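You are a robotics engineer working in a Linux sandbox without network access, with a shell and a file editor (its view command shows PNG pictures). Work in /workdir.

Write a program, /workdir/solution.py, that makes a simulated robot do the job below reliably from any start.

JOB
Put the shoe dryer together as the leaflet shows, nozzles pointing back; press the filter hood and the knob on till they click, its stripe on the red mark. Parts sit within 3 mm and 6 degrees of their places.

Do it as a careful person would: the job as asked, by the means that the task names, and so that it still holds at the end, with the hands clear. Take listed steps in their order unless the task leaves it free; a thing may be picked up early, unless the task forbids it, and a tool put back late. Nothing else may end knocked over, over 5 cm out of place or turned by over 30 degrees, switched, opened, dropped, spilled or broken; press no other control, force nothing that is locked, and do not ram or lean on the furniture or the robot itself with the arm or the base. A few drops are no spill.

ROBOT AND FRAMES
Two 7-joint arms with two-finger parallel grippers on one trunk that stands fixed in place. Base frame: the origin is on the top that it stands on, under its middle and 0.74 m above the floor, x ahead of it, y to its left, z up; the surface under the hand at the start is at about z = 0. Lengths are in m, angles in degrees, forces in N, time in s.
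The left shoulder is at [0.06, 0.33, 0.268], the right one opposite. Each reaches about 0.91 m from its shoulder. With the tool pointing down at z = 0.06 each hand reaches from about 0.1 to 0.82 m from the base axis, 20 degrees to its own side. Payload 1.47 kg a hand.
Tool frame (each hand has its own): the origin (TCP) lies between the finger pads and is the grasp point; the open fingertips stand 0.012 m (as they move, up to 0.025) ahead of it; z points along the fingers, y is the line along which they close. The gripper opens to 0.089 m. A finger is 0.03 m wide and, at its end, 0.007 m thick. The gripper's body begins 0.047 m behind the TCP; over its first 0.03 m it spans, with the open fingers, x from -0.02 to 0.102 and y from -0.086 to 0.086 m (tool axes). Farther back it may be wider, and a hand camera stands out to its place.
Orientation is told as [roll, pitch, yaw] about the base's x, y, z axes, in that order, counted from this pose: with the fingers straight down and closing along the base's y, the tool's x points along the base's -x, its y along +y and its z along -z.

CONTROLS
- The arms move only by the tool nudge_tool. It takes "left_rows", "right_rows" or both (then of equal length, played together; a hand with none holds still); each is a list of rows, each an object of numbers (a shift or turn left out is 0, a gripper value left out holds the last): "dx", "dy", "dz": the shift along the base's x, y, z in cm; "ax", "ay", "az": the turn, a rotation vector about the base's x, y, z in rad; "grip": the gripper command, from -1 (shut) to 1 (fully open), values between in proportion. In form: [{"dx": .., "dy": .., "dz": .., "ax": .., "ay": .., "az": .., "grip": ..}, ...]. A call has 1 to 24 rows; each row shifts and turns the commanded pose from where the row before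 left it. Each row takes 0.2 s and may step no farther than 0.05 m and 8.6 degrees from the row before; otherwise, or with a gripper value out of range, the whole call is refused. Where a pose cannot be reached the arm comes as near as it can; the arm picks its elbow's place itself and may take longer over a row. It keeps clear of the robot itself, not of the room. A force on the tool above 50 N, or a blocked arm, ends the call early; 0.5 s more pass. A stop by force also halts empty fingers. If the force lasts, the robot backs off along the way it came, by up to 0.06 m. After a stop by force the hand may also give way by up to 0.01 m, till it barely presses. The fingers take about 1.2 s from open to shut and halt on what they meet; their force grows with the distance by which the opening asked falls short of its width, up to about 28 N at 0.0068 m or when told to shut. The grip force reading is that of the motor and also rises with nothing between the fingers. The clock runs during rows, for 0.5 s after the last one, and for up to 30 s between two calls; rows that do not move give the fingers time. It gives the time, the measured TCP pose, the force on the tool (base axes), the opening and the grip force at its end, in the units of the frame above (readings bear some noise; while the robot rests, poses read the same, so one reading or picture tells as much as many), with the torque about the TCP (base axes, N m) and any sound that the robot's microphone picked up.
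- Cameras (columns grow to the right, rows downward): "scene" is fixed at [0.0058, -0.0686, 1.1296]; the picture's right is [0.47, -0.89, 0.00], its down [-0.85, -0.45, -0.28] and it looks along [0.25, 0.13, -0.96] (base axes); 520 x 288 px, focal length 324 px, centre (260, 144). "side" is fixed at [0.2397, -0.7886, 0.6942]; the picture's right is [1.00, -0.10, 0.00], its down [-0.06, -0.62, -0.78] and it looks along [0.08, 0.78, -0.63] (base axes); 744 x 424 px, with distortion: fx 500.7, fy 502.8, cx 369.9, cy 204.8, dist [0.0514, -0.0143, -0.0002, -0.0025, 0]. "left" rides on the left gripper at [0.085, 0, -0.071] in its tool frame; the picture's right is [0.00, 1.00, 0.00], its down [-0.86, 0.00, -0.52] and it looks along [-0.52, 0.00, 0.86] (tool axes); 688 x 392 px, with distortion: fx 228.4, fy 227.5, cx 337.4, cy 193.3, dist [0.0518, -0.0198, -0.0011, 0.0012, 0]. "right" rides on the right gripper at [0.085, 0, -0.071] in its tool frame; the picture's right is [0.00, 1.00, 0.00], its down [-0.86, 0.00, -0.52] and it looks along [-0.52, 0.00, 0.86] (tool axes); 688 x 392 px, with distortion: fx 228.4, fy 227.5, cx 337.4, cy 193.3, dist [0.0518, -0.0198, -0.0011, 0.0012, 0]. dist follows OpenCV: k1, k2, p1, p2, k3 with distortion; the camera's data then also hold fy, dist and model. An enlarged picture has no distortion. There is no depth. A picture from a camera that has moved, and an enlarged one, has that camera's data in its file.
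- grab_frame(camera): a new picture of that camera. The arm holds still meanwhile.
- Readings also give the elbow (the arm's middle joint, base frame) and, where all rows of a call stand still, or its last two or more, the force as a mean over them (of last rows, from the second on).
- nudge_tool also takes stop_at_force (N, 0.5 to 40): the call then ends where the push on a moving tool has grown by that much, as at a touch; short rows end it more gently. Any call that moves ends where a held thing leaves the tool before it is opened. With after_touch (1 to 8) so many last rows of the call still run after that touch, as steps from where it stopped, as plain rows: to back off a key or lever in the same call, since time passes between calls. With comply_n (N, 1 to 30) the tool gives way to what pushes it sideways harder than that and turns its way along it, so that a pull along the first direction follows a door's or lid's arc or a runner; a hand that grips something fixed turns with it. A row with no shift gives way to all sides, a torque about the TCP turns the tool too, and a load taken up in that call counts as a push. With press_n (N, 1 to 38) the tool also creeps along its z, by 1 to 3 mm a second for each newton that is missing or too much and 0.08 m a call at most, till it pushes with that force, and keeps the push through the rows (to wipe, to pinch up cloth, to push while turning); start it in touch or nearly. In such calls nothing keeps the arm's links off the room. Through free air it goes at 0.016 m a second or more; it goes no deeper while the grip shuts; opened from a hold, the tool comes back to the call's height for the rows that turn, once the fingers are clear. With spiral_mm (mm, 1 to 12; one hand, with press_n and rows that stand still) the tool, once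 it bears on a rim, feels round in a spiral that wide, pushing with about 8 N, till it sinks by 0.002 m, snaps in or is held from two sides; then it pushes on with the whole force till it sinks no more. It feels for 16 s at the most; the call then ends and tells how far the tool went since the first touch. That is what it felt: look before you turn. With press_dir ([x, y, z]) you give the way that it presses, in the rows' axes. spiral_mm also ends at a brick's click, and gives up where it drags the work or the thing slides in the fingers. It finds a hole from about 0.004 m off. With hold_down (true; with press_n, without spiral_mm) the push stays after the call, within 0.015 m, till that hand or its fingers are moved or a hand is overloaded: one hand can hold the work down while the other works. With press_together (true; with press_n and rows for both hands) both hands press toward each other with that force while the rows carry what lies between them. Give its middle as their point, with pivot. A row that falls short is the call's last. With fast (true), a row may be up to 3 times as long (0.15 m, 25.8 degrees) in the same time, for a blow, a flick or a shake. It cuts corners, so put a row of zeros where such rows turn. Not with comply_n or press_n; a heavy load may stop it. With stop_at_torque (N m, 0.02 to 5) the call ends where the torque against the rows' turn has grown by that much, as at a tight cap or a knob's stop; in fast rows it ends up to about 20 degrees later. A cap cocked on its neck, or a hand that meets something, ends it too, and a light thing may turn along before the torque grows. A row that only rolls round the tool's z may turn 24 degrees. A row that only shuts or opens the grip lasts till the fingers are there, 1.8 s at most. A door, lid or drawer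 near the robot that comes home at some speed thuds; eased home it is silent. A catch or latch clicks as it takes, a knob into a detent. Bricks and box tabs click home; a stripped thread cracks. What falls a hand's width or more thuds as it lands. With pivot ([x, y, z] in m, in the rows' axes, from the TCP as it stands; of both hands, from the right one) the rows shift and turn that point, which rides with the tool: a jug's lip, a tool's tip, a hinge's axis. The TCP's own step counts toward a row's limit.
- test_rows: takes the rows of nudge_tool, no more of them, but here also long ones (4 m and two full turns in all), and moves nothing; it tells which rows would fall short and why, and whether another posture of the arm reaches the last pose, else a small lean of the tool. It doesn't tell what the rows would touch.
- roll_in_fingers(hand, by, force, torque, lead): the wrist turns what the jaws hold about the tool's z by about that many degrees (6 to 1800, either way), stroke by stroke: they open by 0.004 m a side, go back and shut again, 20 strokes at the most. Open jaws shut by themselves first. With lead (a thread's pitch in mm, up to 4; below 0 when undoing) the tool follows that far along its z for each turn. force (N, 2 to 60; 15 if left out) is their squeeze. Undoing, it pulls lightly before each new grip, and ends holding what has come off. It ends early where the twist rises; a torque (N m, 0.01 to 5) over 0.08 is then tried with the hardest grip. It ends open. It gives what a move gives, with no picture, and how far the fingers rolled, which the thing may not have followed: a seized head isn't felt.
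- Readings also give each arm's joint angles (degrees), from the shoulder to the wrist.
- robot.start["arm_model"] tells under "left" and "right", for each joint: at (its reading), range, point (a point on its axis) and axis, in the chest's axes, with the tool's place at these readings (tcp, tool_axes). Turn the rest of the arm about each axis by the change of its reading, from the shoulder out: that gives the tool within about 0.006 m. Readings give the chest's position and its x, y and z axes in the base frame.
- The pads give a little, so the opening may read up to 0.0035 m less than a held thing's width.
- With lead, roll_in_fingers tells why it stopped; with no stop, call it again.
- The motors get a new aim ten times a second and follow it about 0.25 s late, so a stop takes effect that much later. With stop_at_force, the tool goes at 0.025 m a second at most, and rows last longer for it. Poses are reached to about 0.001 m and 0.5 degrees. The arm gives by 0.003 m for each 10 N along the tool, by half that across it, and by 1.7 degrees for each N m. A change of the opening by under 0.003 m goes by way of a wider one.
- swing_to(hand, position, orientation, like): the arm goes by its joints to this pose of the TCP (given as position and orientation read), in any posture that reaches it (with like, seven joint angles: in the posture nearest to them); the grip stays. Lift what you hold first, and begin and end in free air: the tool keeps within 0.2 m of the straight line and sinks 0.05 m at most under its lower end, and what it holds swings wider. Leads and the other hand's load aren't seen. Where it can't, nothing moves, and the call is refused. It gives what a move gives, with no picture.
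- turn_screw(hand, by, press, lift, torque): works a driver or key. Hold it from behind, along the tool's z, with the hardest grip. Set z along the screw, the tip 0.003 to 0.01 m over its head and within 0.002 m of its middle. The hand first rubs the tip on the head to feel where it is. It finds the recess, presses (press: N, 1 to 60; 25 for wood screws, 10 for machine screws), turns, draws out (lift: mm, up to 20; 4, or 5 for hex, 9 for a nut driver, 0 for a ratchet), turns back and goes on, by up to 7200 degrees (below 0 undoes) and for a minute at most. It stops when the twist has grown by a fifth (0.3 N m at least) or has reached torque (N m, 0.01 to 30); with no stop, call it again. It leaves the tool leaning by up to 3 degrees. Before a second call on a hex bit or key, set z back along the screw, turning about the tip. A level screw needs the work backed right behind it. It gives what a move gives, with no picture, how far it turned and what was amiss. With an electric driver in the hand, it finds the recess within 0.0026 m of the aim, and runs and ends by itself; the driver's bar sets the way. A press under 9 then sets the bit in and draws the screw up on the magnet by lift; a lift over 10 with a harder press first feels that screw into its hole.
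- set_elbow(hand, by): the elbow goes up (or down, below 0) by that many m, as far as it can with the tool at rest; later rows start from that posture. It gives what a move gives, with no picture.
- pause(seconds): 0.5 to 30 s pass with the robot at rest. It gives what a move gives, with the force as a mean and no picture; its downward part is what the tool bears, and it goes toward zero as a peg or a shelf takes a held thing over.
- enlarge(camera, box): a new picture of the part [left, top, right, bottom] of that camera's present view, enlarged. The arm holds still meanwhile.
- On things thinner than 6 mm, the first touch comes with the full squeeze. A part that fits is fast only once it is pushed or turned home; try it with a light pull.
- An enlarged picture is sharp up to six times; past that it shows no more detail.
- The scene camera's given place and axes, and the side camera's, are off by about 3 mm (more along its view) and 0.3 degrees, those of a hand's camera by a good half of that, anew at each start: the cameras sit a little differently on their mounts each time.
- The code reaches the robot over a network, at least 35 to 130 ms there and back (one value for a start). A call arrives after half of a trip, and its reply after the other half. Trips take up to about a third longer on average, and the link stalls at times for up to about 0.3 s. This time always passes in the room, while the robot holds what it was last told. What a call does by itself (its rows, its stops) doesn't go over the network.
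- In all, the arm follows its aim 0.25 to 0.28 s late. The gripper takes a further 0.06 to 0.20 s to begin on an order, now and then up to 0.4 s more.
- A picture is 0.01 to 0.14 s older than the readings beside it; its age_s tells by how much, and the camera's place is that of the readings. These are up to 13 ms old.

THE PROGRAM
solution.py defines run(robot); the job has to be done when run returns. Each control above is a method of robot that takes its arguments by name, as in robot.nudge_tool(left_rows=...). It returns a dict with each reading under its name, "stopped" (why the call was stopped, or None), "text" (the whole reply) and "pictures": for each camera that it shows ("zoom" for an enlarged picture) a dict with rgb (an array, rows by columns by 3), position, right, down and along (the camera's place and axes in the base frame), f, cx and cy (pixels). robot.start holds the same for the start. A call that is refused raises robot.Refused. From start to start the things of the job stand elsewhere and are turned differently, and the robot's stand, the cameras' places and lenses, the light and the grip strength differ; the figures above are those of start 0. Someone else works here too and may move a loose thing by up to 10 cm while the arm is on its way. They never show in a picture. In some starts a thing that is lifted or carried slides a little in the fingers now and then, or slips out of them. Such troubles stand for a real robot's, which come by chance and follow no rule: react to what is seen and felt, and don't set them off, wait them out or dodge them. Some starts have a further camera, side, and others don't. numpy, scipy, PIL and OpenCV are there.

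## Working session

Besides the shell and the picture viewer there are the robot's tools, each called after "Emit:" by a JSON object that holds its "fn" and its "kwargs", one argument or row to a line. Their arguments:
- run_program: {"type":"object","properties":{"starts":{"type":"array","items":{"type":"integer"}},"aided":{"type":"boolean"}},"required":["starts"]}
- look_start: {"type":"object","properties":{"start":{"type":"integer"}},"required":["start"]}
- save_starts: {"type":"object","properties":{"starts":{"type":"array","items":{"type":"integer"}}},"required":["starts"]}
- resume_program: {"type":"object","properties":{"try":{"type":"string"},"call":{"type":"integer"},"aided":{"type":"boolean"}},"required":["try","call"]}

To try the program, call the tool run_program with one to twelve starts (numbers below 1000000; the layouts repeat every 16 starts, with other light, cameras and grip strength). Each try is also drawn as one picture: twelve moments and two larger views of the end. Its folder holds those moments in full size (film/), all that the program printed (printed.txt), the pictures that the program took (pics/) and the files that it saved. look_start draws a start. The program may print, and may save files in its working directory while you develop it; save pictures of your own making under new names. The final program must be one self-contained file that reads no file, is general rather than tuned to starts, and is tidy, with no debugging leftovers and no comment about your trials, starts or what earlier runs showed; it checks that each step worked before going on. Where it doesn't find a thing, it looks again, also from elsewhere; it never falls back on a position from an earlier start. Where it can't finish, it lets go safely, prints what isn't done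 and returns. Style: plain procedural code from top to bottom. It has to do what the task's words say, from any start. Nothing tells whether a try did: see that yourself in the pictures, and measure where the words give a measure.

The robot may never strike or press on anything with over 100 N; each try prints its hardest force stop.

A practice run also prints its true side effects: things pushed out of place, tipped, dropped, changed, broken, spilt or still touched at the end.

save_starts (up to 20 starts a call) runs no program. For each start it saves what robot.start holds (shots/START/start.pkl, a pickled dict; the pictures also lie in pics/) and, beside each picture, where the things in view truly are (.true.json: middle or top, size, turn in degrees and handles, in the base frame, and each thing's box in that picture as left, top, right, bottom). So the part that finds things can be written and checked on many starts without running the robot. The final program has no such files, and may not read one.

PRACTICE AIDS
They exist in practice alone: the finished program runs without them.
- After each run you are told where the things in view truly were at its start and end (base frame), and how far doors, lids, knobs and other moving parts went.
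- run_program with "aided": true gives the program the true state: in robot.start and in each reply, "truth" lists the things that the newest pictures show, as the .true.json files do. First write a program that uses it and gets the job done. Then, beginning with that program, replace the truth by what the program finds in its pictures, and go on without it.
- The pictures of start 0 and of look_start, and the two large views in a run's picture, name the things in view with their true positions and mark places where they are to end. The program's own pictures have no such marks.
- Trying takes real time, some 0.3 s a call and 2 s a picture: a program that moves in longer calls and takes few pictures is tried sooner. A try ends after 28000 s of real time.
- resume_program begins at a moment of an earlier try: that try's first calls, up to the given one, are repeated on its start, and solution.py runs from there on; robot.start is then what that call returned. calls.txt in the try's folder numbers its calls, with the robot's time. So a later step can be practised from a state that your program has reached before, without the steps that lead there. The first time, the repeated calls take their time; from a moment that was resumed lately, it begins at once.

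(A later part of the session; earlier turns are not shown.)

```bash
cd /workdir; cat src/e_plan.py
```

```text
# ---------------------------------------------------------------- planning

SLACK, WIDE_SLACK = 8, 16  # how much wider than a part the fingers open
RUN_UP = 40  # how far the hand goes along its fingers to reach a fallen part
DETOUR = 25  # the cost of laying a fallen part down again; it grows each time
POKE = SimpleNamespace(pose=np.eye(4), points=hand_points(0, 0), cost=0)


def loose(kind, T):
    return SimpleNamespace(kind=kind, pose=T, place=None, hand=None, clicked=False)


def but(*left_out):
    return [thing for thing in S.things if not any(thing is other for other in left_out)]


def ground(things, margins=(2, 6, 14)):
    """Height maps of these things, the wall and the robot's stand, widened by each margin, and one for the forearm."""
    heights, stand = height_map(things), height_map(fixtures())
    heights[:, int(S.wall - MAP_CORNER[0]) // 2:] = 2000
    return [widened(np.maximum(heights, stand), margin) for margin in margins] + [np.maximum(widened(heights, 60), S.clutter)]


def depths_in(heights, points):
    """How deep each of these points lies under a height map."""
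    column, row = ((points[:, :2] - MAP_CORNER) / 2).round().astype(int).clip(0, MAP_SIZE // 2 - 1).T
    return heights[row, column] - points[:, 2]


def clear_of(boxes, margin, kind, T):
    """Whether these boxes of the hand keep clear of a part, with the tool at pose T in the part's frame."""
    body = moved(inv(T), kind.points)
    return not any(((body > np.subtract(low, margin)) & (body < np.add(high, margin))).all(1).any() for low, high in boxes)


def grasps(kind):
    """The ways to hold a standing part: the tool's pose in the part's frame, the width, and how poor the hold is."""
    found = []
    for closing, width, y, tips, cost in kind.grips:
        points = hand_points(width + 5, min(width + SLACK, FULL_OPENING))
        for yaw, lean in product((closing, closing + 180), (0, -10, 10, -20, 20, -30, 30, -45, 45)):
            R = pointing_down(yaw, lean)
            height = tips + 10 * np.cos(np.radians(lean)) + 15 * abs(np.sin(np.radians(lean)))
            T = pose((0, y, height) + (10 - tips_ahead(width)) * R[:, 2], R)
            if clear_of(HAND_BOXES, 3, kind, T):
                blind = kind is NOZZLE and R[1, 0] > 0
                found.append(SimpleNamespace(pose=T, width=width, points=points, run_up=0, cost=cost + 1.5 * blind))
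                found[-1].lean = lean  #dev
    return found


def roll_of(thing):
    """How far a round part on its side has rolled from where its first waist is level."""
    lying = thing.kind in (CARTRIDGE, KNOB) and abs(thing.pose[2, 2]) < 0.95
    return np.degrees(np.arctan2(thing.pose[2, 1], thing.pose[2, 0])) if lying else 0


def fallen_grasps(thing):
    """The ways to hold a fallen part, from all around its most level waists. The hand comes along its fingers."""
    kind, found = thing.kind, []
    waists = np.add(kind.waists, (roll_of(thing), 0, 0, 0))
    slopes = abs((thing.pose[:3, :3] @ pointing_down(waists[:, 0]))[:, 2, 1])
    for closing, width, y, z in waists[slopes < slopes.min() + 0.2]:
        points = hand_points(width, min(width + SLACK, FULL_OPENING))
        points = np.r_[points + (0, 0, 2), points - (0, 0, RUN_UP)]
        for yaw, lean, short, aside in product((closing, closing + 180), range(-180, 180, 15), (0, 4, 8, 11, 15), (0, -4, 4, -8, 8)):
            R = pointing_down(yaw, lean)
            T = pose((0, y, z) + R @ (aside, 0, 10 - short - tips_ahead(width)), R)
            if (thing.pose @ T)[2, 2] > -0.4:
                continue
            body = moved(inv(T), kind.points)
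            bite = tips_ahead(width) - body[(abs(body[:, 0]) < 12) & (abs(body[:, 1]) > width / 2 - 1), 2].min(initial=99)
            if bite > 6 and clear_of(HAND_BOXES, 3, kind, T) and clear_of(finger_boxes(width + 4, width + SLACK), 0, kind, T):
                cost = (short / 7) ** 2 + abs(aside) / 4 + max(0, 12 - bite) ** 2 / 4
                found.append(SimpleNamespace(pose=T, width=width, points=points, run_up=RUN_UP, cost=cost))
                found[-1].lean = (int(yaw), lean, short, aside, int(bite))  #dev
    return found


def crowding(points, maps):
    """The cost of how near these points of the hand come to other things."""
    touching, close, near = (depths_in(heights, points).max() > 0 for heights in maps[:3])
    unsure = depths_in(S.clutter, points)
    return np.inf if touching else 4 * close + near + unsure.max().clip(0, 30) + min(100 * (unsure > 0).mean(), 20)


def strain(hand, T, maps):
    """The cost of how hard a pose is for the arm, and of going straight up from there."""
    total = 0
    for at in (T, raised(T, 120)):
        q, cost = postures(hand, at)
        if not len(q):
            return np.inf
        elbow, wrist, _ = arm_at(hand, q[0])
        forearm = np.linspace(wrist, (wrist + elbow) / 2, 4) - (0, 0, 60)
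        own, other = (norm((moved(at, (0, 0, -0.6 * WRIST[2])) - shoulder(hand) * (1, side, 1))[:2]) for side in (1, -1))
        total += cost[0] + (max(0, 215 - own) / 18) ** 2 + (max(0, 290 - other) / 25) ** 2
        total += max(0, depths_in(maps[-1], forearm).max())
    failures = sum(arm == hand and norm(apart(at, T)[0]) < 150 and norm(apart(at, T)[1]) < 8 for arm, at in S.failed)
    return total / 2 + max(0, -T[1, 3] * SIDE[hand] - 100) / 60 + 12 * failures


def effort(hand, grasp, at, maps):
    """The cost of holding a part by this grasp while the part is at this pose."""
    T = at @ grasp.pose
    tilt = np.degrees(np.arccos(np.clip(-T[2, 2], -1, 1)))
    if tilt > 66 or abs(T[2, 1]) > 0.6:
        return np.inf
    cost = grasp.cost / 2 + tilt / 20 + (tilt / 35) ** 2 + 20 * T[2, 1] ** 2 + crowding(moved(T, grasp.points), maps)
    return cost + strain(hand, T, maps) if np.isfinite(cost) else cost


def room_around(thing):
    """A 2 mm map of the distance to the nearest thing other than this one."""
    taken = np.maximum(ground(but(thing), (0,))[0], widened(S.clutter, 20)) > 0
    return 2 * cv2.distanceTransform(np.uint8(~taken), cv2.DIST_L2, 5)


def free_spots(thing, shunned=None):
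    """A roomy spot on the table for each hand, and one for both, well away from the robot and a shunned thing."""
    places, room = map_places(2), room_around(thing)
    for spot in [*map(shoulder, SIDE), np.zeros(3)] + ([middle_of(shunned)] if shunned else []):
        room = np.minimum(room, norm(places - spot[:2], axis=2) - 150)
    scores = [np.minimum(room, 130) - (norm(places - (380, y), axis=2) / 50) ** 2 for y in (-280, 0, 280)]
    return [places.reshape(-1, 2)[score.argmax()] for score in scores]


def best_moves(thing, holds, targets, totals, final):
    """The cheapest moves by a table of costs, with a row for each target and a column for each hold."""
    return [SimpleNamespace(thing=thing, hand=holds[j][0], grasp=holds[j][1], to=targets[i], final=final, cost=totals[i, j])
            for i, j in zip(*np.unravel_index(totals.argsort(None)[:40], totals.shape)) if totals[i, j] < 75]


def moves(thing, spots=()):
    """The moves that take a standing part to its place, or else to one of these spots, where it can be held anew."""
    maps, kind = ground(but(thing)), thing.kind
    holds = [(hand, grasp) for grasp in grasps(kind) for hand in SIDE]
    places = next(places for other, places in open_steps() if other is kind)
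    goals = [S.base.pose @ place @ level(0, 0, 0, yaw) for place in places for yaw in range(0, 360, max(kind.symmetry, 90))]
    start, *ends = np.array([[effort(*hold, at, maps) for hold in holds] for at in [thing.pose] + goals])
    if not spots:
        return best_moves(thing, holds, goals, start + ends, True)
    stops = [level(*spot, 0, yaw) for spot in spots for yaw in range(0, 360, 45)]
    costs = np.array([[effort(*hold, at, maps) for hold in holds] for at in stops])
    return best_moves(thing, holds, stops, start + costs + (costs + np.min(ends, 0)).min(1, keepdims=True) + 8, False)


def rests_of(thing):
    """The ways to set a part down, the most upright first, each as its tip and its pose over the origin."""
    return [(abs(tip), resting(thing.kind, tip, spin - roll_of(thing)))
            for tip, spin in sorted(thing.kind.rests, key=lambda rest: abs(rest[0]))]


def can_rest(grasp, rest):
    """Whether a part that is held like this can be set down like that."""
    T = rest @ grasp.pose
    return T[2, 2] < -0.4 and abs(T[2, 1]) < 0.1 and moved(T, grasp.points)[:, 2].min() > 0


def onward_efforts(lying, tip, stops, maps):
    """The cost of taking a part that lies like this from each stop, by a grasp that can turn it further upright."""
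    better = [rest for less, rest in rests_of(lying) if less < tip]
    ways = [grasp for grasp in fallen_grasps(lying) if can_rest(grasp, lying.pose) and any(can_rest(grasp, at) for at in better)]
    ways = sorted(ways, key=lambda grasp: grasp.cost + 10 * (lying.pose @ grasp.pose)[2, 2])[:10]
    return np.array([[min((effort(hand, grasp, at, maps) for grasp in ways for hand in SIDE), default=np.inf)] for at in stops])


def righting_moves(thing):
    """The moves that set a fallen part down on a free spot, upright or so that a further move can right it."""
    maps, spots = ground(but(thing)), free_spots(thing)
    holds = [(hand, grasp) for grasp in fallen_grasps(thing) for hand in SIDE]
    start = np.array([effort(*hold, thing.pose, maps) for hold in holds])
    found = []
    for tip, rest in rests_of(thing):
        turning = [j for j in start.argsort() if start[j] < 40 and can_rest(holds[j][1], rest)][:24]
        if not turning or min((move.cost for move in found), default=np.inf) < 25 + S.detour * tip / 90:
            continue
        stops = [level(*spot, 0, yaw) @ rest for spot in spots for yaw in range(0, 360, 30)]
        costs = np.array([[start[j] + effort(*holds[j], at, maps) for j in turning] for at in stops])
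        no_gain = rest[2, 2] < min(thing.pose[2, 2] + 0.1, 0.99)
        if tip:
            costs += onward_efforts(loose(thing.kind, rest), tip, stops, maps).clip(max=np.inf if no_gain else DETOUR)
        for move in best_moves(thing, [holds[j] for j in turning], stops, costs, False):
            move.cost += S.detour * (tip / 90 + no_gain) + norm((move.to - thing.pose)[:2, 3]) / 100
            found.append(move)
    return found


def clearing_moves(thing, ways):
    """The moves that set aside a standing part which hems this one in. ways gives the moves that take this one."""
    found, everything = [], S.things
    for other in but(thing, S.base):
        if other.place is None and not has_fallen(other) and norm(middle_of(other) - middle_of(thing)) < 200:
            S.things = but(other)
            then = min((move.cost for move in ways(thing)), default=np.inf)
            S.things = everything
            for move in moves(other, free_spots(other, thing)) if then < 45 else ():
                move.cost += then
                found.append(move)
    return found


def pokes(tip, leans, heel=0):
    """The ways to bring the shut fingertips to a point, each as a hand and its pose. heel is how far off their middle."""
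    found = []
    for yaw, lean, spin in product(range(0, 360, 30), leans, (0, 90)):
        if not spin or lean and not heel:
            T = pose(tip + (0, 0, (15 - heel) * abs(np.sin(np.radians(lean)))), pointing_down(yaw, lean))
            found += [(hand, T @ level(heel * np.sign(lean), 0, -tips_ahead(0), spin)) for hand in SIDE]
    return found


def sweeps(thing):
    """The ways to move a part toward open ground with shut fingers: pushed from behind, or drawn along by its top."""
    maps, with_it, room = ground(but(thing)), ground(S.things), room_around(thing)
    body, middle, found = moved(thing.pose, thing.kind.points[::5]), middle_of(thing), []
    lengths, blocked = np.arange(0, 220, 20), np.maximum(maps[0], S.clutter)
    top = body[body[:, 2] > body[:, 2].max() - 2]
    for R in turn("z", np.arange(0, 360, 15)):
        way = R[:, 0]
        rubbing = np.maximum.accumulate([(depths_in(blocked, body + far * way) > 0).mean() for far in lengths])
        gaps = np.array([depths_in(room, (body + far * way) * (1, 1, 0)).min() for far in lengths])
        ends = [(1.5 * max(0, 70 - gap) + far / 20, far) for far, gap, rubs in zip(lengths, gaps, rubbing)
                if gap > gaps[0] + 10 and rubs < rubbing[0] + 0.03]
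        back = np.r_[middle[:2], body[:, 2].min() + 7] + way * ((body - middle) @ way).min()
        touches = [(back + R @ (-behind, aside, 0), behind - 12, behind / 10 + abs(aside) / 3, False)
                   for behind, aside in product((22, 44), (0, -16, 16))]
        touches.append((top.mean(0), 0, 90 * (thing.kind in (NOZZLE, CARTRIDGE, KNOB)), True))  # rounded tops give no hold
        for (cost, far), (tip, lead, poorness, on_top) in product(sorted(ends)[:4:3], touches):
            shift = (far + lead) * way
            for hand, T in pokes(tip, (0, -15, 15, -35, 35), 13 * on_top):
                worst = effort(hand, POKE, T, maps if on_top else with_it)
                for share in (0.25, 0.5, 0.75, 1):
                    worst = max(worst, effort(hand, POKE, pose(share * shift) @ T, maps)) if worst < 30 else worst
                if worst < 30:
                    found.append(SimpleNamespace(hand=hand, pose=T, shift=shift, on_top=on_top, cost=cost + poorness + worst))
    return sorted(found, key=lambda sweep: sweep.cost)


def route(hand, T, lowest):
    """The height and the stops of a way to a pose, no higher than it takes to keep the hand and its load clear."""
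    ends, load, here = postures(hand, T)[0], load_of(hand), tool(hand)
    points = np.r_[hand_points(opening(hand), opening(hand))[::3], box_points(((-55, -55, -330), (55, 55, -250)), 30)]
    if load:
        points = np.r_[points, moved(load.held, load.kind.points[::5])]
    heights = np.maximum(ground(but(load), (24,))[0], S.clutter).clip(0 if load else 140) + (42 if load else 30)
    routes = []
    for height in range(int(lowest), max(int(lowest), TRAVEL_HEIGHT) + 40, 25) if len(ends) else ():
        first, last = (raised(end, max(0, height - end[2, 3])) for end in (here, T))
        q_first, q_last = nearest_posture(hand, first, joints(hand)), nearest_posture(hand, last, ends[0])
        if q_first is None or q_last is None:
            continue
        halfway = pose((first[:3, 3] + last[:3, 3]) / 2 - (50, 0, 0), arm_at(hand, (q_first + q_last) / 2)[2][:3, :3])
        q_half = nearest_posture(hand, halfway, (q_first + q_last) / 2)
        for stops in ([(last, q_last)], [(halfway, q_half), (last, q_last)])[:1 if q_half is None else 2]:
            path = [q_first] + [q for _, q in stops]
            way = [arm_at(hand, q)[2] for a, b in zip(path, path[1:])
                   for q in np.linspace(a, b, int(abs(b - a).max() / 4) + 3)[1:-1]]
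            depths = [depths_in(heights, moved(at, points)).max() for at in way]
            sag = max(0, min(first[2, 3], last[2, 3]) - 45 - min(at[2, 3] for at in way))  # swing_to refuses more
            routes.append((np.clip(depths, 0, 100).sum() + 3 * sag + height / 50 + 2 * len(stops), height, stops))
        if routes[-1][0] < height / 50 + 4.1:
            break
    for cost, height, stops in sorted(routes, key=lambda way: way[0])[:1]: log('  travel', hand, 'h', height, 'stops', len(stops), 'hit %.0f' % (cost - height / 50 - 2 * len(stops)), stops[-1][1].round())  #dev
    return min(routes, key=lambda way: way[0], default=(0, 0, []))[1:]


def travel(hand, T):
    """Go up, over and down to a pose; where the arm finds no way, try a higher one. Tells whether it got there."""
    lowest = min(tool(hand)[2, 3], T[2, 3])
    for _ in range(3):
        height, stops = route(hand, T, lowest)
        if stops and rise(hand, height) and all(swing(hand, at, q) for at, q in stops):
            arrived = stops[-1][0][2, 3] < T[2, 3] + 1 or glide(hand, T, touch=8)
            return arrived and norm(apart(tool(hand), T)[0]) < 8
        lowest = min(max(height, lowest) + 120, TRAVEL_HEIGHT)
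    return False


def load_of(hand):
    return next((thing for thing in S.things if thing.hand == hand), None)


def park(hand):
    if norm(apart(tool(hand), parking(hand))[0]) > 10 and not travel(hand, parking(hand)):
        rise(hand, TRAVEL_HEIGHT)
        swing(hand, parking(hand))


def other_hand(hand):
    return "left" if hand == "right" else "right"
```

```bash
cd /workdir; sed -n 1,330p src/f_job.py
```

```text
# ---------------------------------------------------------------- the survey

PARTS = [(NOZZLE, 4), (LONG_TUBE, 2), (SHORT_TUBE, 2), (HOOD, 1), (FILTER, 1), (CARTRIDGE, 1), (KNOB, 1)]


def wide_shots(views):
    """Pictures from camera places (x, y, z, yaw, pitch) that are given for the left hand and mirrored for the right."""
    shots = []
    for hand in SIDE if views else ():
        set_opening(hand, FULL_OPENING)
        for x, y, z, yaw, pitch in views:
            R = pointing_down(yaw * SIDE[hand], pitch)
            if travel(hand, pose((x, y * SIDE[hand], z) - R @ S.mount[hand][:3, 3], R)):
                shots.append(sort_colours(take_shot(hand), True))
        park(hand)
    return shots


def close_shots(spot, radius):
    """A wide and an enlarged picture of a spot from each of three sides."""
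    maps, points = ground(S.things, (20, 30, 50)), hand_points(FULL_OPENING, FULL_OPENING)
    near = spot + box_points((np.full(3, -20), np.full(3, 20)), 25)
    wide, enlarged = [], []
    for side in (180, 60, 300):
        views = []
        for hand, yaw, pitch, distance in product(SIDE, (-40, 0, 40), (-12, 5, 20), (260, 340, 420)):
            view = SimpleNamespace(hand=hand, tool=viewpoint(hand, spot, distance, side + yaw, pitch))
            blocked = np.any([hidden(thing.kind.pieces, thing.pose, view, near, 0) for thing in S.things + fixtures()], 0)
            views.append((crowding(moved(view.tool, points), maps) + strain(hand, view.tool, maps) + 15 * blocked.mean()
                          + distance / 40 + abs(yaw) / 30 + pitch / 15, view))
        cost, view = min(views, key=lambda item: item[0])
        log('  view', view.hand, cost)  #dev
        if cost < 30:
            park(other_hand(view.hand))
            set_opening(view.hand, FULL_OPENING)
            if travel(view.hand, view.tool):
                wide.append(sort_colours(take_shot(view.hand), False))
                enlarged.append(take_shot(view.hand, spot + radius * np.r_[np.eye(3), -np.eye(3)]))
    return wide, enlarged


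def middle_of(thing):
    return moved(thing.pose, thing.kind.middle)


def best_shots(shots, kind, T):
    return sorted(shots, key=lambda shot: -seen_edges(shot, kind, T, S.things).count / norm(eye(shot)[:3, 3] - T[:3, 3]) ** 2)[:4]


def open_cells(things):
    """The cells of a 4 mm map that lie on the table and aren't taken by these things."""
    return (ground(things, (2,))[0][::2, ::2] == 0) & (map_places(4)[..., 0] > NEAR_EDGE)


def search(shots, kind, count, poses, riders=()):
    """Add up to so many things of a kind that stand near these poses. riders are parts that are set into it."""
    found = []
    for T in poses:
        best = best_shots(shots, kind, T)
        T = fit_standing(best, kind, T, S.things, 12)
        others = S.things + [loose(rider.kind, T @ rider.place) for rider in riders]
        found.append((likeness(best, kind, T, others)[0], loose(kind, T)))
    taken = []  #dev
    for score, thing in sorted(found, key=lambda item: -item[0]):
        if all(norm(middle_of(thing) - middle_of(other)) > 25 for other in S.things):
            taken.append(round(float(score), 2))  #dev
            if count and score > (0.22 if kind is BASE else 0.38):
                S.things.append(thing)
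                count -= 1
                taken.append(dev_error(thing))  #dev
    log('search', kind.name, taken[:11])  #dev


def fallen_poses(wide, sharp, kind, count, floors):
    """Poses in which a part may lie, any way up, with their scores. floors are heights, each with its map cells."""
    found = []
    for (tip, spin), (floor, cells) in product(kind.rests, floors):
        if spin < kind.symmetry and cells.any():
            for T in guesses(wide, kind, raised(resting(kind, tip, spin), floor), count, cells):
                middle, shots = pose(moved(T, kind.middle)), best_shots(sharp, kind, T)
                for at in (T, middle @ level(0, 0, 0, 180) @ inv(middle) @ T):
                    at = fit(shots, kind, at, S.things, (12, 6), (30, 30, 3, 2, 2, 30), middle)
                    at = fit(shots, kind, at, S.things, (10, 5, 3), LYING, middle)
                    found.append((likeness(shots, kind, at, S.things)[0] - 0.04 * (tip == 180), at))
    return sorted(found, key=lambda item: -item[0])


def inspect(kind, T):
    """Look from close by at where a part may be. If it is there, any way up, add it and tell so."""
    DEV.tag = 'inspect ' + kind.name  #dev
    spot, floor = moved(T, kind.middle), moved(T, kind.corners)[:, 2].min()
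    wide, sharp = close_shots(spot, norm(np.ptp(kind.corners, axis=0)) / 2 + 25)
    if not wide:
        return False
    near = norm(map_places(4) - spot[:2], axis=2) < 60
    T = fit(sharp, kind, T, S.things, (10, 5, 3), LYING, pose(spot))
    poses = fallen_poses(wide, sharp, kind, 2, [(0, near)] + [(floor, near)] * int(floor > 10))
    score, T = max(poses + [(likeness(sharp, kind, T, S.things)[0] - 0.04, T)], key=lambda item: item[0])
    log('inspect', kind.name, spot, len(wide), score, [(round(float(s), 2), int(np.degrees(np.arccos(T[2, 2].clip(-1, 1))))) for s, T in poses[:5]])  #dev
    if score < 0.45:
        return False
    thing = loose(kind, fit(sharp, kind, T, S.things, (3, 2, 1.5), LYING))
    (x, y, z), yaw = thing.pose[:3, 3], np.degrees(np.arctan2(thing.pose[1, 0], thing.pose[0, 0]))
    if thing.pose[2, 2] > 0.98 and z < 5:
        thing.pose = fit_standing(sharp, kind, level(x, y, 0, yaw), S.things, 6)
    for place in [place for other, places in STEPS if other is kind and kind not in CLICKING for place in places]:
        if in_place(kind, thing.pose, S.base.pose @ place):
            thing.place = place
    S.things.append(thing)
    S.clutter = np.minimum(S.clutter, clutter_map(S.shots + wide, S.things))
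    log('  found', show(thing.pose), dev_error(thing))  #dev
    return True


def in_place(kind, T, goal, gap=2.5):
    shift = (T - goal)[:3, 3]
    yaw = np.degrees(np.arctan2(*(inv(goal) @ T)[1::-1, 0]))
    twisted = kind is not CARTRIDGE and abs((yaw + kind.symmetry / 2) % kind.symmetry - kind.symmetry / 2) > 5
    return norm(shift[:2]) < 3.5 and -2.5 < shift[2] < gap and T[2, 2] > 0.996 and not twisted


def seek(kind, count, hints, done):
    """Inspect the likeliest spots on the table and on the base, but for those done, until so many parts have turned up."""
    deck, cells = height_map([S.base])[::2, ::2] > 0, open_cells(but(S.base))
    floors, limit = [(0, cells & ~deck), (DECK + 10, cells & deck)], len(done) + 4
    poses = fallen_poses(S.shots, S.shots, kind, count + 4, floors)
    if changed := changes(S.shots, S.first_shots):
        poses += [(1.5 * score, T) for score, T in fallen_poses(changed, S.shots, kind, count + 1, floors)]
    for T in hints + [T for score, T in sorted(poses, key=lambda item: -item[0]) if score > 0.2]:
        spot = moved(T, kind.middle)
        if count and len(done) < limit and all(norm(spot - other) > 45 for other in done):
            done.append(spot)
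            count -= inspect(kind, T)


def has_fallen(thing):
    return thing.place is None and (thing.pose[2, 2] < 0.999 or thing.pose[2, 3] > 1)


def missing():
    counts = [(kind, count - sum(thing.kind is kind for thing in S.things)) for kind, count in PARTS]
    return [(kind, count) for kind, count in counts if count]


def survey():
    """Find the base, the loose parts and the room that other things take.

    At first all parts stand upright. Later, one that has left its spot may lie any way up and is inspected.
    """
    DEV.tag = 'survey'  #dev
    shots = wide_shots([(330, 440, 550, 180, 28), (280, 450, 540, 90, 20), (360, 150, 550, 180, 28), (150, 80, 500, 240, 25)])
    need(shots, "the hands can't get over the table")
    S.wall = far_edge(shots)
    shots += wide_shots([(S.wall - 170, 380, 500, 180, 10), (S.wall - 170, 80, 500, 180, 10)])
    known, S.things = S.things, []
    placed = [thing for thing in known if thing.place is not None]
    search(shots, BASE, 1, [thing.pose for thing in known[:1]] + guesses(shots, BASE, np.eye(4), 3, open_cells([])), placed)
    if not S.things:
        S.things = known
        raise Trouble("the base is not to be seen")
    S.base = S.things[0]
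    S.things += placed
    move_base(S.base.pose)
    for thing in sorted(placed, key=top_of, reverse=True):  # a falling part may have knocked another one off
        score, count = likeness(best_shots(shots, thing.kind, thing.pose), thing.kind, thing.pose, but(thing))
        log('  placed', thing.kind.name, score, count)  #dev
        if not thing.clicked and count > 150 and score < 0.3:
            S.things, thing.place = but(thing), None
    lower_views = [(220, 560, 430, 120, 10), (430, 480, 430, 220, 10), (S.wall - 220, 230, 450, 140, 0), (260, 170, 430, 150, 10)]
    inspected = {}
    for views in ([], lower_views):
        if views and not missing():
            break
        if views: log('MISSING', [(k.name, c) for k, c in missing()])  #dev
        S.shots = shots = shots + wide_shots(views)
        for kind, count in missing():
            poses = [thing.pose for thing in known if thing.kind is kind and thing.place is None and not has_fallen(thing)]
            search(shots, kind, count, poses if known else guesses(shots, kind, np.eye(4), count + 10, open_cells(S.things)))
        S.clutter = clutter_map(shots, S.things)
        for kind, count in missing() if known or views else []:
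            hints = [thing.pose for thing in known if thing.kind is kind and has_fallen(thing)]
            seek(kind, count, hints, inspected.setdefault(kind.name, []))
    log('wall', S.wall, 'found', len(S.things))  #dev
    S.first_shots = S.first_shots or shots


def move_base(T):
    S.base.pose = T
    for thing in S.things:
        if thing.place is not None:
            thing.pose = T @ thing.place


def calibrate(hand):
    """Look at the base from several sides to learn where it is and how this hand's camera sits."""
    DEV.tag = 'calibrate'  #dev
    shots = [shot for shot in S.shots if shot.hand == hand]
    for yaw, pitch, distance in ((180, 25, 360), (100, 0, 320), (260, 0, 320), (180, -10, 300)):
        T = viewpoint(hand, middle_of(S.base), distance, yaw, pitch)
        if strain(hand, T, ground(S.things)) < 6 and travel(hand, T):
            shots.append(take_shot(hand, surroundings(S.base.pose, BASE, 5)))
    park(hand)
    move_base(fit(shots, BASE, S.base.pose, but(S.base), (8, 4, 2.5, 1.5, 1.5), calibrate=True))
    log('calibrated', hand, len(shots), show(inv(DEV.mount[hand]) @ S.mount[hand]).tolist(), dev_error(S.base), [round(float(likeness([s], BASE, S.base.pose, but(S.base))[0]), 2) for s in shots])  #dev


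# ---------------------------------------------------------------- handling one part

def top_of(thing):
    return moved(thing.pose, thing.kind.corners)[:, 2].max()


def go_to(hand, T):
    arrived = travel(hand, T)
    if load := load_of(hand):
        still_held(load)
    if not arrived and norm(apart(tool(hand), T)[0][:2]) > 20:  # the arm found no way from where it was
        park(hand)
        arrived = travel(hand, T)
    if not arrived:
        S.failed.append((hand, T))
        raise Trouble(f"the {hand} hand didn't get to where it should")


def still_held(thing):
    thing.pose = tool(thing.hand) @ thing.held
    if opening(thing.hand) < 8:
        S.things = but(thing)
        raise Trouble(f"the {thing.kind.name} slipped from the fingers")


def pick(move):
    """Look at a part from close by and take it. Tells whether it lay as planned; if not, it's left there."""
    thing, hand, grasp, kind = move.thing, move.hand, move.grasp, move.thing.kind
    DEV.tag = 'pick ' + kind.name  #dev
    maps, planned, back = ground(but(thing)), thing.pose @ grasp.pose, level(0, 0, -grasp.run_up)
    wide = min(grasp.width + WIDE_SLACK, FULL_OPENING)
    roomy = crowding(moved(planned, hand_points(grasp.width + 5, wide)), maps) < crowding(moved(planned, grasp.points), maps) + 2
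    above = max(top_of(thing) + 45 - (planned @ back)[2, 3], 20)
    set_opening(hand, wide if roomy else grasp.width + SLACK)
    go_to(hand, raised(planned @ back, above))
    shots = [take_shot(hand, surroundings(thing.pose, kind, 25))]
    if has_fallen(thing):
        seen = fit(shots, kind, thing.pose, but(thing), (4, 2, 1.5), (1, 1, 0, 0, 0, 1))
    else:
        seen = fit_standing(shots, kind, thing.pose, but(thing), 8)
    log('look', show(seen @ inv(thing.pose))[5], (seen - thing.pose)[:2, 3], *likeness(shots, kind, seen, but(thing)), 'roomy', roomy, dev_error(thing, seen))  #dev
    if likeness(shots, kind, seen, but(thing))[0] < 0.3:
        S.failed.append((hand, planned))
        raise Trouble(f"the {kind.name} is not where it was seen")
    thing.pose, T = seen, seen @ grasp.pose
    if norm(apart(planned, T)[0]) > 12 or norm(apart(planned, T)[1]) > 20:
        return False
    way = [T @ back] * (grasp.run_up > 0) + [T @ level(0, 0, -8) if grasp.run_up else raised(T, 8), T]
    if not (glide(hand, raised(T @ back, above - 15)) and all(glide(hand, at, touch=6) for at in way)
            and norm(apart(tool(hand), T)[0]) < 3):
        log('blocked', *apart(T, tool(hand)))  #dev
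        S.failed.append((hand, T))
        glide(hand, T @ back)
        raise Trouble(f"the way to the {kind.name} is blocked")
    set_opening(hand, 0)
    shots = [take_shot(hand, surroundings(thing.pose, kind, 10))]
    thing.pose = fit(shots, kind, thing.pose, but(thing), (3, 1.5, 1), (1, 1, 0, 0, 0, 1))
    log('closed', opening(hand), S.readings[hand + '_grip_force'], show(inv(seen) @ thing.pose), likeness(shots, kind, thing.pose, but(thing))[0], dev_error(thing))  #dev
    thing.hand, thing.grasp, thing.held = hand, grasp, inv(tool(hand)) @ thing.pose
    if abs(opening(hand) - grasp.width) > 5:
        let_go(thing)
        S.things = but(thing)
        S.failed.append((hand, T))
        raise Trouble(f"the fingers missed the {kind.name}")
    glide(hand, raised(tool(hand), 25))
    still_held(thing)
    return True


def between_pads(hand):
    """A frame in the middle of the grip whose y is the closing direction and whose z points down."""
    T = tool(hand)
    across = unit(np.cross(T[:3, 1], (0, 0, -1)))
    return pose(moved(T, (0, 0, 12)), np.c_[across, T[:3, 1], np.cross(across, T[:3, 1])])


def measure_held(thing):
    """See how a part sits in the fingers: it may have slid or tipped between the pads."""
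    hand, kind = thing.hand, thing.kind
    still_held(thing)
    shots, others, pads = [take_shot(hand, surroundings(thing.pose, kind, 14))], but(thing), between_pads(hand)
    options = [(likeness(shots, kind, thing.pose, others)[0], thing.pose)]
    drops = np.arange(0, max(top_of(thing) - pads[2, 3] + 14, 10), 4)
    caution = 1.8 if thing.grasp.run_up else 1  # a part held any way up shows fewer edges that tell
    for tips, freedom, doubt in (((0,), (0.4, 0, 4, 0, 0.6, 0), 0.05), ((0, -9, 9, -18, 18), (2, 0.3, 3, 0, 5, 1), 0.11)):
        for drop, tip in product(drops, tips):
            T = pads @ twist((0, 0, drop, 0, tip, 0)) @ inv(pads) @ thing.pose
            T = fit(shots, kind, T, others, (5, 2.5, 1.5, 1), freedom, pads)
            oddness = caution * doubt + (drop + abs(tip)) / 500 + max(0, (T - thing.pose)[2, 3]) / 80
            options.append((likeness(shots, kind, T, others)[0] - oddness, T))
    old = thing.pose  #dev
    thing.pose = max(options, key=lambda option: option[0])[1]
    thing.held = inv(tool(hand)) @ thing.pose
    log('held', options[0][0], max(o[0] for o in options[1:1 + len(drops)]), max(o[0] for o in options[1 + len(drops):]), 'SLID' if old is not thing.pose else '', show(inv(pads) @ thing.pose @ inv(old) @ pads) if old is not thing.pose else '', opening(hand), dev_error(thing))  #dev


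def gap_above(thing, goal):
    still_held(thing)
    return thing.pose[2, 3] - goal[2, 3]


def lower(thing, goal, entry):
    """Let a held part down into its place until it bears. Tells how far above the place that is."""
    hand, T = thing.hand, goal @ inv(thing.held)
    if glide(hand, raised(T, entry + 12), touch=6) and glide(hand, raised(T, entry + 4), touch=6):
        if glide(hand, raised(T, max(entry - 5, 2)), 2, touch=6):
            glide(hand, raised(T, -6), 2, touch=5)
    log('  lowered', *dev_state(hand, T))  #dev
    return gap_above(thing, goal)


def let_go(thing):
    hand, thing.hand = thing.hand, None
    set_opening(hand, min(max(opening(hand), thing.grasp.width) + SLACK, FULL_OPENING))
    log('  open', S.readings[hand + '_contact_force'])  #dev
    if thing.grasp.run_up:
        glide(hand, tool(hand) @ level(0, 0, -thing.grasp.run_up), 10)
    need(rise(hand, top_of(thing) + 50), "the hand can't get clear")


def set_down(thing, to):
    """Put a held part on the table. One that had fallen is inspected again, as it may settle or topple."""
    DEV.tag = 'set down ' + thing.kind.name  #dev
    go_to(thing.hand, raised(to @ inv(thing.held), 40))
```

```bash
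cd /workdir; sed -n 331,640p src/f_job.py
```

```text
    measure_held(thing)
    lower(thing, to, 0)
    let_go(thing)
    thing.pose = to
    if thing.grasp.run_up:
        S.things = but(thing)
        need(inspect(thing.kind, to), f"the {thing.kind.name} didn't stay where it was put")


def find_base(hand, around):
    shots = [take_shot(hand), take_shot(hand, around)]
    seen = fit(shots, BASE, S.base.pose, but(S.base), (5, 2.5, 1.5, 1))
    log('base', show(inv(S.base.pose) @ seen)[[0, 1, 5]], *likeness(shots, BASE, seen, but(S.base)), dev_error(S.base, seen))  #dev
    score, count = likeness(shots, BASE, seen, but(S.base))
    if count > 150:
        parts = [likeness(shots, thing.kind, thing.pose, but(thing))[0] for thing in S.things if thing.place is not None]
        need(score > 0.2 or max(parts, default=0) > 0.5, "the base is not where it was")
    if count > 150 and score > 0.2:
        move_base(seen)
    return shots


def seat_for(thing, place, shots):
    """Where a part has to go. A nozzle follows its tube, which has some play in its socket."""
    goal = S.base.pose @ place
    if thing.kind is NOZZLE:
        tube = min(but(thing, S.base), key=lambda other: norm((other.pose[:3, 3] - goal[:3, 3])[:2]))
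        seen = fit(shots, tube.kind, tube.pose, but(tube), (4, 2, 1.5, 1), (1.5, 1.5, 0, 0, 0, 3))
        log('tube', show(inv(tube.pose) @ seen)[[0, 1, 5]], *likeness(shots, tube.kind, seen, but(tube)))  #dev
        goal = seen @ inv(tube.pose) @ goal
    return goal


def insert(thing, place):
    """Carry a held part to its place on the base, set it in and let go."""
    hand, kind = thing.hand, thing.kind
    DEV.tag = 'insert ' + kind.name  #dev
    go_to(hand, raised(S.base.pose @ place @ inv(thing.held), kind.entry + 35))
    for attempt in range(4):
        measure_held(thing)
        goal = seat_for(thing, place, find_base(hand, surroundings(S.base.pose @ place, kind, 25)))
        S.clicked = False
        if dev_noclick(thing, place, goal): return  #dev
        gap = lower(thing, goal, kind.entry)
        if gap > 2.5 and kind.entry + 3 > gap and not S.clicked:
            glide(hand, raised(goal @ inv(thing.held), -6), 1, touch=12)
            gap = gap_above(thing, goal)
            log('  pushed', *dev_state(hand, goal @ inv(thing.held)))  #dev
        if attempt and abs(gap - kind.entry) < 4:
            command("nudge_tool", **{hand + "_rows": [{"dz": 0}] * 8}, press_n=10, press_dir=[0, 0, -1], spiral_mm=4)
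            log('  spiral', *dev_state(hand, goal @ inv(thing.held)))  #dev
        if kind in CLICKING and not S.clicked and gap < 6:
            glide(hand, raised(goal @ inv(thing.held), -4), 1, touch=10)
            log('  clicked', S.clicked, *dev_state(hand, goal @ inv(thing.held)))  #dev
        measure_held(thing)
        log('  seat', *apart(goal, thing.pose), S.clicked)  #dev
        if S.clicked or in_place(kind, thing.pose, goal, kind.entry / 2):  # that far in, it settles when let go
            thing.place, thing.pose = place, goal
            let_go(thing)
            thing.clicked = S.clicked
            return
        need(glide(hand, raised(tool(hand), kind.entry + 25 - gap_above(thing, goal))), f"the {kind.name} is stuck")
    S.failed.append((hand, goal @ inv(thing.held)))
    raise Trouble(f"the {kind.name} doesn't go into its place")


def press_home(thing):
    """Press on a part's top with shut fingers until it clicks. Gives the hand that did so."""
    DEV.tag = 'press ' + thing.kind.name  #dev
    maps, options = ground(but(thing)), pokes(np.r_[middle_of(thing)[:2], top_of(thing)], (0,))
    costs = np.array([effort(hand, POKE, T, maps) for hand, T in options])
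    for hand, T in (options[index] for index in costs.argsort() if costs[index] < 60):
        park(other_hand(hand))
        if in_reach(hand, T):
            break
    else:
        raise Trouble(f"there is no way to the top of the {thing.kind.name}")
    set_opening(hand, 0)
    go_to(hand, raised(T, 30))
    S.clicked = False
    for force in (20, 36):
        if not S.clicked and glide(hand, raised(T, 10), touch=6):
            glide(hand, raised(T, -16), 1.5, touch=force)
            log('  top press', force, S.clicked, *dev_state(hand, T))  #dev
    rise(hand, T[2, 3] + 40)
    thing.clicked = S.clicked
    set_opening(hand, FULL_OPENING)
    return hand


def push_free(thing):
    """Move a part that the fingers can't get around toward open ground, and inspect it there."""
    DEV.tag = 'push ' + thing.kind.name  #dev
    for sweep in sweeps(thing):
        hand, T, end = sweep.hand, sweep.pose, pose(sweep.shift) @ sweep.pose
        park(other_hand(hand))
        if in_reach(hand, T) and in_reach(hand, end):
            break
    else:
        raise Trouble(f"there is no way to the {thing.kind.name}")
    log('  sweep', sweep.cost, sweep.on_top, hand, sweep.shift, show(T))  #dev
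    set_opening(hand, 0)
    go_to(hand, raised(T, top_of(thing) + 50 - T[2, 3]))
    S.failed.append((hand, T))  # should the part stay, another way is tried next
    if sweep.on_top:
        if glide(hand, raised(T, 10), touch=5) and not glide(hand, raised(T, -10), 2, touch=3):
            command("nudge_tool", **{hand + "_rows": rows_between(T, end, 9)}, press_n=4, press_dir=[0, 0, -1])
    elif glide(hand, T, touch=5):
        glide(hand, end, 5, touch=6)
        glide(hand, pose(-5 * unit(sweep.shift)) @ tool(hand))
    gone = 0.9 * apart(T, tool(hand))[0] * (1, 1, 0)
    rise(hand, top_of(thing) + 50)
    S.things = but(thing)
    need(inspect(thing.kind, pose(gone) @ thing.pose), f"the {thing.kind.name} didn't follow the fingers")


def check(thing, shots):
    """Make sure by eye that a part sits in its place."""
    DEV.tag = 'check ' + thing.kind.name  #dev
    seen = fit(shots, thing.kind, thing.pose, but(thing), (5, 2.5, 1.5, 1), (3, 3, 1.5, 1.5, 1.5, 6))
    score = likeness(shots, thing.kind, seen, but(thing))[0]
    log('check', show(inv(thing.pose) @ seen), score, thing.kind.name, likeness(shots, thing.kind, seen, but(thing))[1], dev_error(thing))  #dev
    if not thing.clicked and (score < 0.2 or not in_place(thing.kind, seen, thing.pose)):
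        thing.place = None
        raise Trouble(f"the {thing.kind.name} doesn't sit in its place")


# ---------------------------------------------------------------- the job

CLICKING = (HOOD, KNOB)
INNER, OUTER = SOCKETS[1:3], SOCKETS[::3]
STEPS = [(FILTER, [level(*TRAY, DECK)]), (HOOD, [level(*TRAY, DECK)]), (CARTRIDGE, [level(*WELL, DECK)]),
         (KNOB, [level(*DIAL, DECK)]), (LONG_TUBE, [level(*at, DECK) for at in INNER]),
         (SHORT_TUBE, [level(*at, DECK) for at in OUTER]),
         (NOZZLE, [level(*at, DECK + SHORT_TUBE.shoulder) for at in OUTER]),
         (NOZZLE, [level(*at, DECK + LONG_TUBE.shoulder) for at in INNER])]


def open_steps():
    """The leaflet's steps that are still to do, each with its empty places."""
    steps = [(kind, [place for place in places if not any(
        thing.kind is kind and thing.place is not None and norm(apart(thing.place, place)[0]) < 1 for thing in S.things)])
        for kind, places in STEPS]
    return [(kind, places) for kind, places in steps if places]


def awkwardness(kind, T):
    """How hard it would be to take a part from this pose once the dryer has grown up to that kind of part."""
    last = max(index for index, (other, _) in enumerate(STEPS) if other is kind)
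    maps = ground([S.base] + [loose(other, S.base.pose @ place) for other, places in STEPS[:last + 1] for place in places])
    return min(effort(hand, grasp, T, maps) for grasp in grasps(kind) for hand in SIDE)


def first_in_reach(options):
    """The first of these moves that the robot says it can make."""
    verdicts = {}
    for move in options:
        ends = {(move.hand, id(move.grasp), id(at)): at @ move.grasp.pose for at in (move.thing.pose, move.to)}
        for key, T in ends.items():
            if key not in verdicts and all(verdicts.get(other, True) for other in ends):
                park(other_hand(move.hand))
                verdicts[key] = in_reach(move.hand, T)
                if not verdicts[key]: log('  out of reach', move.hand, move.cost, move.grasp.lean, T[:3, 3])  #dev
        if all(verdicts.get(key) for key in ends):
            return move
    return None


def cheapest(options, limit=np.inf):
    return first_in_reach(sorted((move for move in options if move.cost < limit), key=lambda move: move.cost))


def choose_move(kind):
    """The next move toward setting in a kind of part, or None. The most awkward part with an easy way goes first."""
    things = [thing for thing in but(S.base) if thing.place is None]
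    ranks = sorted(((awkwardness(thing.kind, thing.pose), thing) for thing in things), key=lambda item: -item[0])
    for thing in [thing for rank, thing in ranks if rank > 25]:  # the growing dryer would hem it in
        log('  hemmed in', thing.kind.name, thing.pose[:2, 3])  #dev
        aside = (move for move in moves(thing, free_spots(thing)) if awkwardness(thing.kind, move.to) < 15)
        if move := thing.kind is kind and cheapest(moves(thing), 30) or first_in_reach(aside):
            return move
    things = [thing for _, thing in ranks if thing.kind is kind]
    options = [move for thing in things for move in moves(thing)]
    if move := first_in_reach([move for move in options if move.cost < 14]):
        return move
    for thing in things:
        options += moves(thing, free_spots(thing)) + clearing_moves(thing, moves)
    return cheapest(options)


def carry_out(move):
    thing = move.thing
    log('====', thing.kind.name, move.hand, 'cost', move.cost, 'lean', move.grasp.lean, 'width', move.grasp.width, 'final', move.final, thing.pose[:2, 3], '' if move.final else show(move.to))  #dev
    if not pick(move):
        return
    if not move.final:
        return set_down(thing, move.to)
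    dev_slip(thing)  #dev
    insert(thing, inv(S.base.pose) @ move.to)
    hand = press_home(thing) if thing.kind in CLICKING and not thing.clicked else move.hand
    check(thing, find_base(hand, surroundings(thing.pose, thing.kind, 25))[1:])


def stand_up(thing):
    """Bring a part that has fallen or is hemmed in a step nearer to standing on a free spot."""
    if dev_push(thing): return  #dev
    options = righting_moves(thing)
    if move := cheapest(options, 40) or cheapest(options + clearing_moves(thing, righting_moves), 85 + S.detour):
        S.detour = DETOUR if move.to[2, 2] > 0.99 else S.detour + 10
        carry_out(move)
    else:
        log('NO WAY to right', thing.kind.name, show(thing.pose))  #dev
        push_free(thing)


def advance(kind):
    """Bring a part of this kind a step nearer to its place."""
    thing = next((thing for thing in S.things if thing.kind is kind and thing.place is None), None)
    need(thing, f"no loose {kind.name} is to be seen")
    if move := choose_move(kind):
        carry_out(move)
    else:
        stand_up(thing)


def clear_hands():
    """Put what the hands hold on a free spot, and take them out of the way."""
    for hand in SIDE:
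        if thing := load_of(hand):
            still_held(thing)
            park(other_hand(hand))
            grasp = SimpleNamespace(pose=inv(thing.held), points=thing.grasp.points, cost=0)
            maps = ground(but(thing))
            spots = [level(*spot, 0, yaw) @ resting(thing.kind, *rest) for spot in free_spots(thing)
                     for yaw in range(0, 360, 30) for rest in thing.kind.rests]
            set_down(thing, min(spots, key=lambda at: effort(hand, grasp, at, maps) + 30 * (at[2, 2] < 0.99)))
    for hand in SIDE:
        rise(hand, 300)
        park(hand)


def let_down():
    """Where the hands find no way to a free spot, let what they hold straight down until it bears."""
    for thing in filter(None, map(load_of, SIDE)):
        glide(thing.hand, raised(tool(thing.hand), -tool(thing.hand)[2, 3]), touch=5)
        let_go(thing)
    clear_hands()


def assemble():
    """Take a fresh look at the table, do the steps that are left, and look the whole dryer over."""
    clear_hands()
    survey()
    while S.uncalibrated:
        calibrate(S.uncalibrated.pop(0))
    for _ in range(30):
        if fallen := next(filter(has_fallen, S.things), None):
            stand_up(fallen)
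        elif open_steps():
            advance(open_steps()[0][0])
    need(not open_steps(), "the parts don't get to their places")
    DEV.tag = 'last look'  #dev
    shots = close_shots(moved(S.base.pose, (0, 20, 130)), 190)[1]
    move_base(fit(shots, BASE, S.base.pose, but(S.base), (5, 2.5, 1.5, 1)))
    for thing in but(S.base):
        if likeness(shots, thing.kind, thing.pose, but(thing))[1] > 150:
            check(thing, shots)


def works(action):
    try:
        action()
    except (Trouble, S.robot.Refused) as trouble:
        print("Trouble:", trouble)
        log('TROUBLE', trouble)  #dev
        return False
    return True


def run(robot):
    S.robot, S.readings = robot, robot.start
    S.mount = {hand: inv(tool(hand)) @ camera_pose(robot.start["pictures"][hand]) for hand in SIDE}
    DEV.mount = dict(S.mount)  #dev
    S.things, S.failed, S.tint, S.clicked, S.uncalibrated = [], [], {}, False, list(SIDE)
    S.detour, S.first_shots = DETOUR, []
    S.wall, S.clutter = 560, np.full(map_shape(2), TALLEST, np.float32)
    for hand in SIDE:
        rise(hand, TRAVEL_HEIGHT)
    for hand in list(SIDE) + ["left"]:
        if norm(apart(tool(hand), parking(hand))[0]) > 10:
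            swing(hand, parking(hand))
    dev_preload()  #dev
    setbacks = []  # how many parts sat in their places at each setback
    while not works(assemble):
        setbacks.append(sum(thing.place is not None for thing in S.things))
        if setbacks.count(setbacks[-1]) > 6:
            break
    if not any(works(clear_hands) for _ in range(3)):
        works(let_down)
    for kind, places in open_steps():
        print(f"Not done: {len(places)} x {kind.name}")
```

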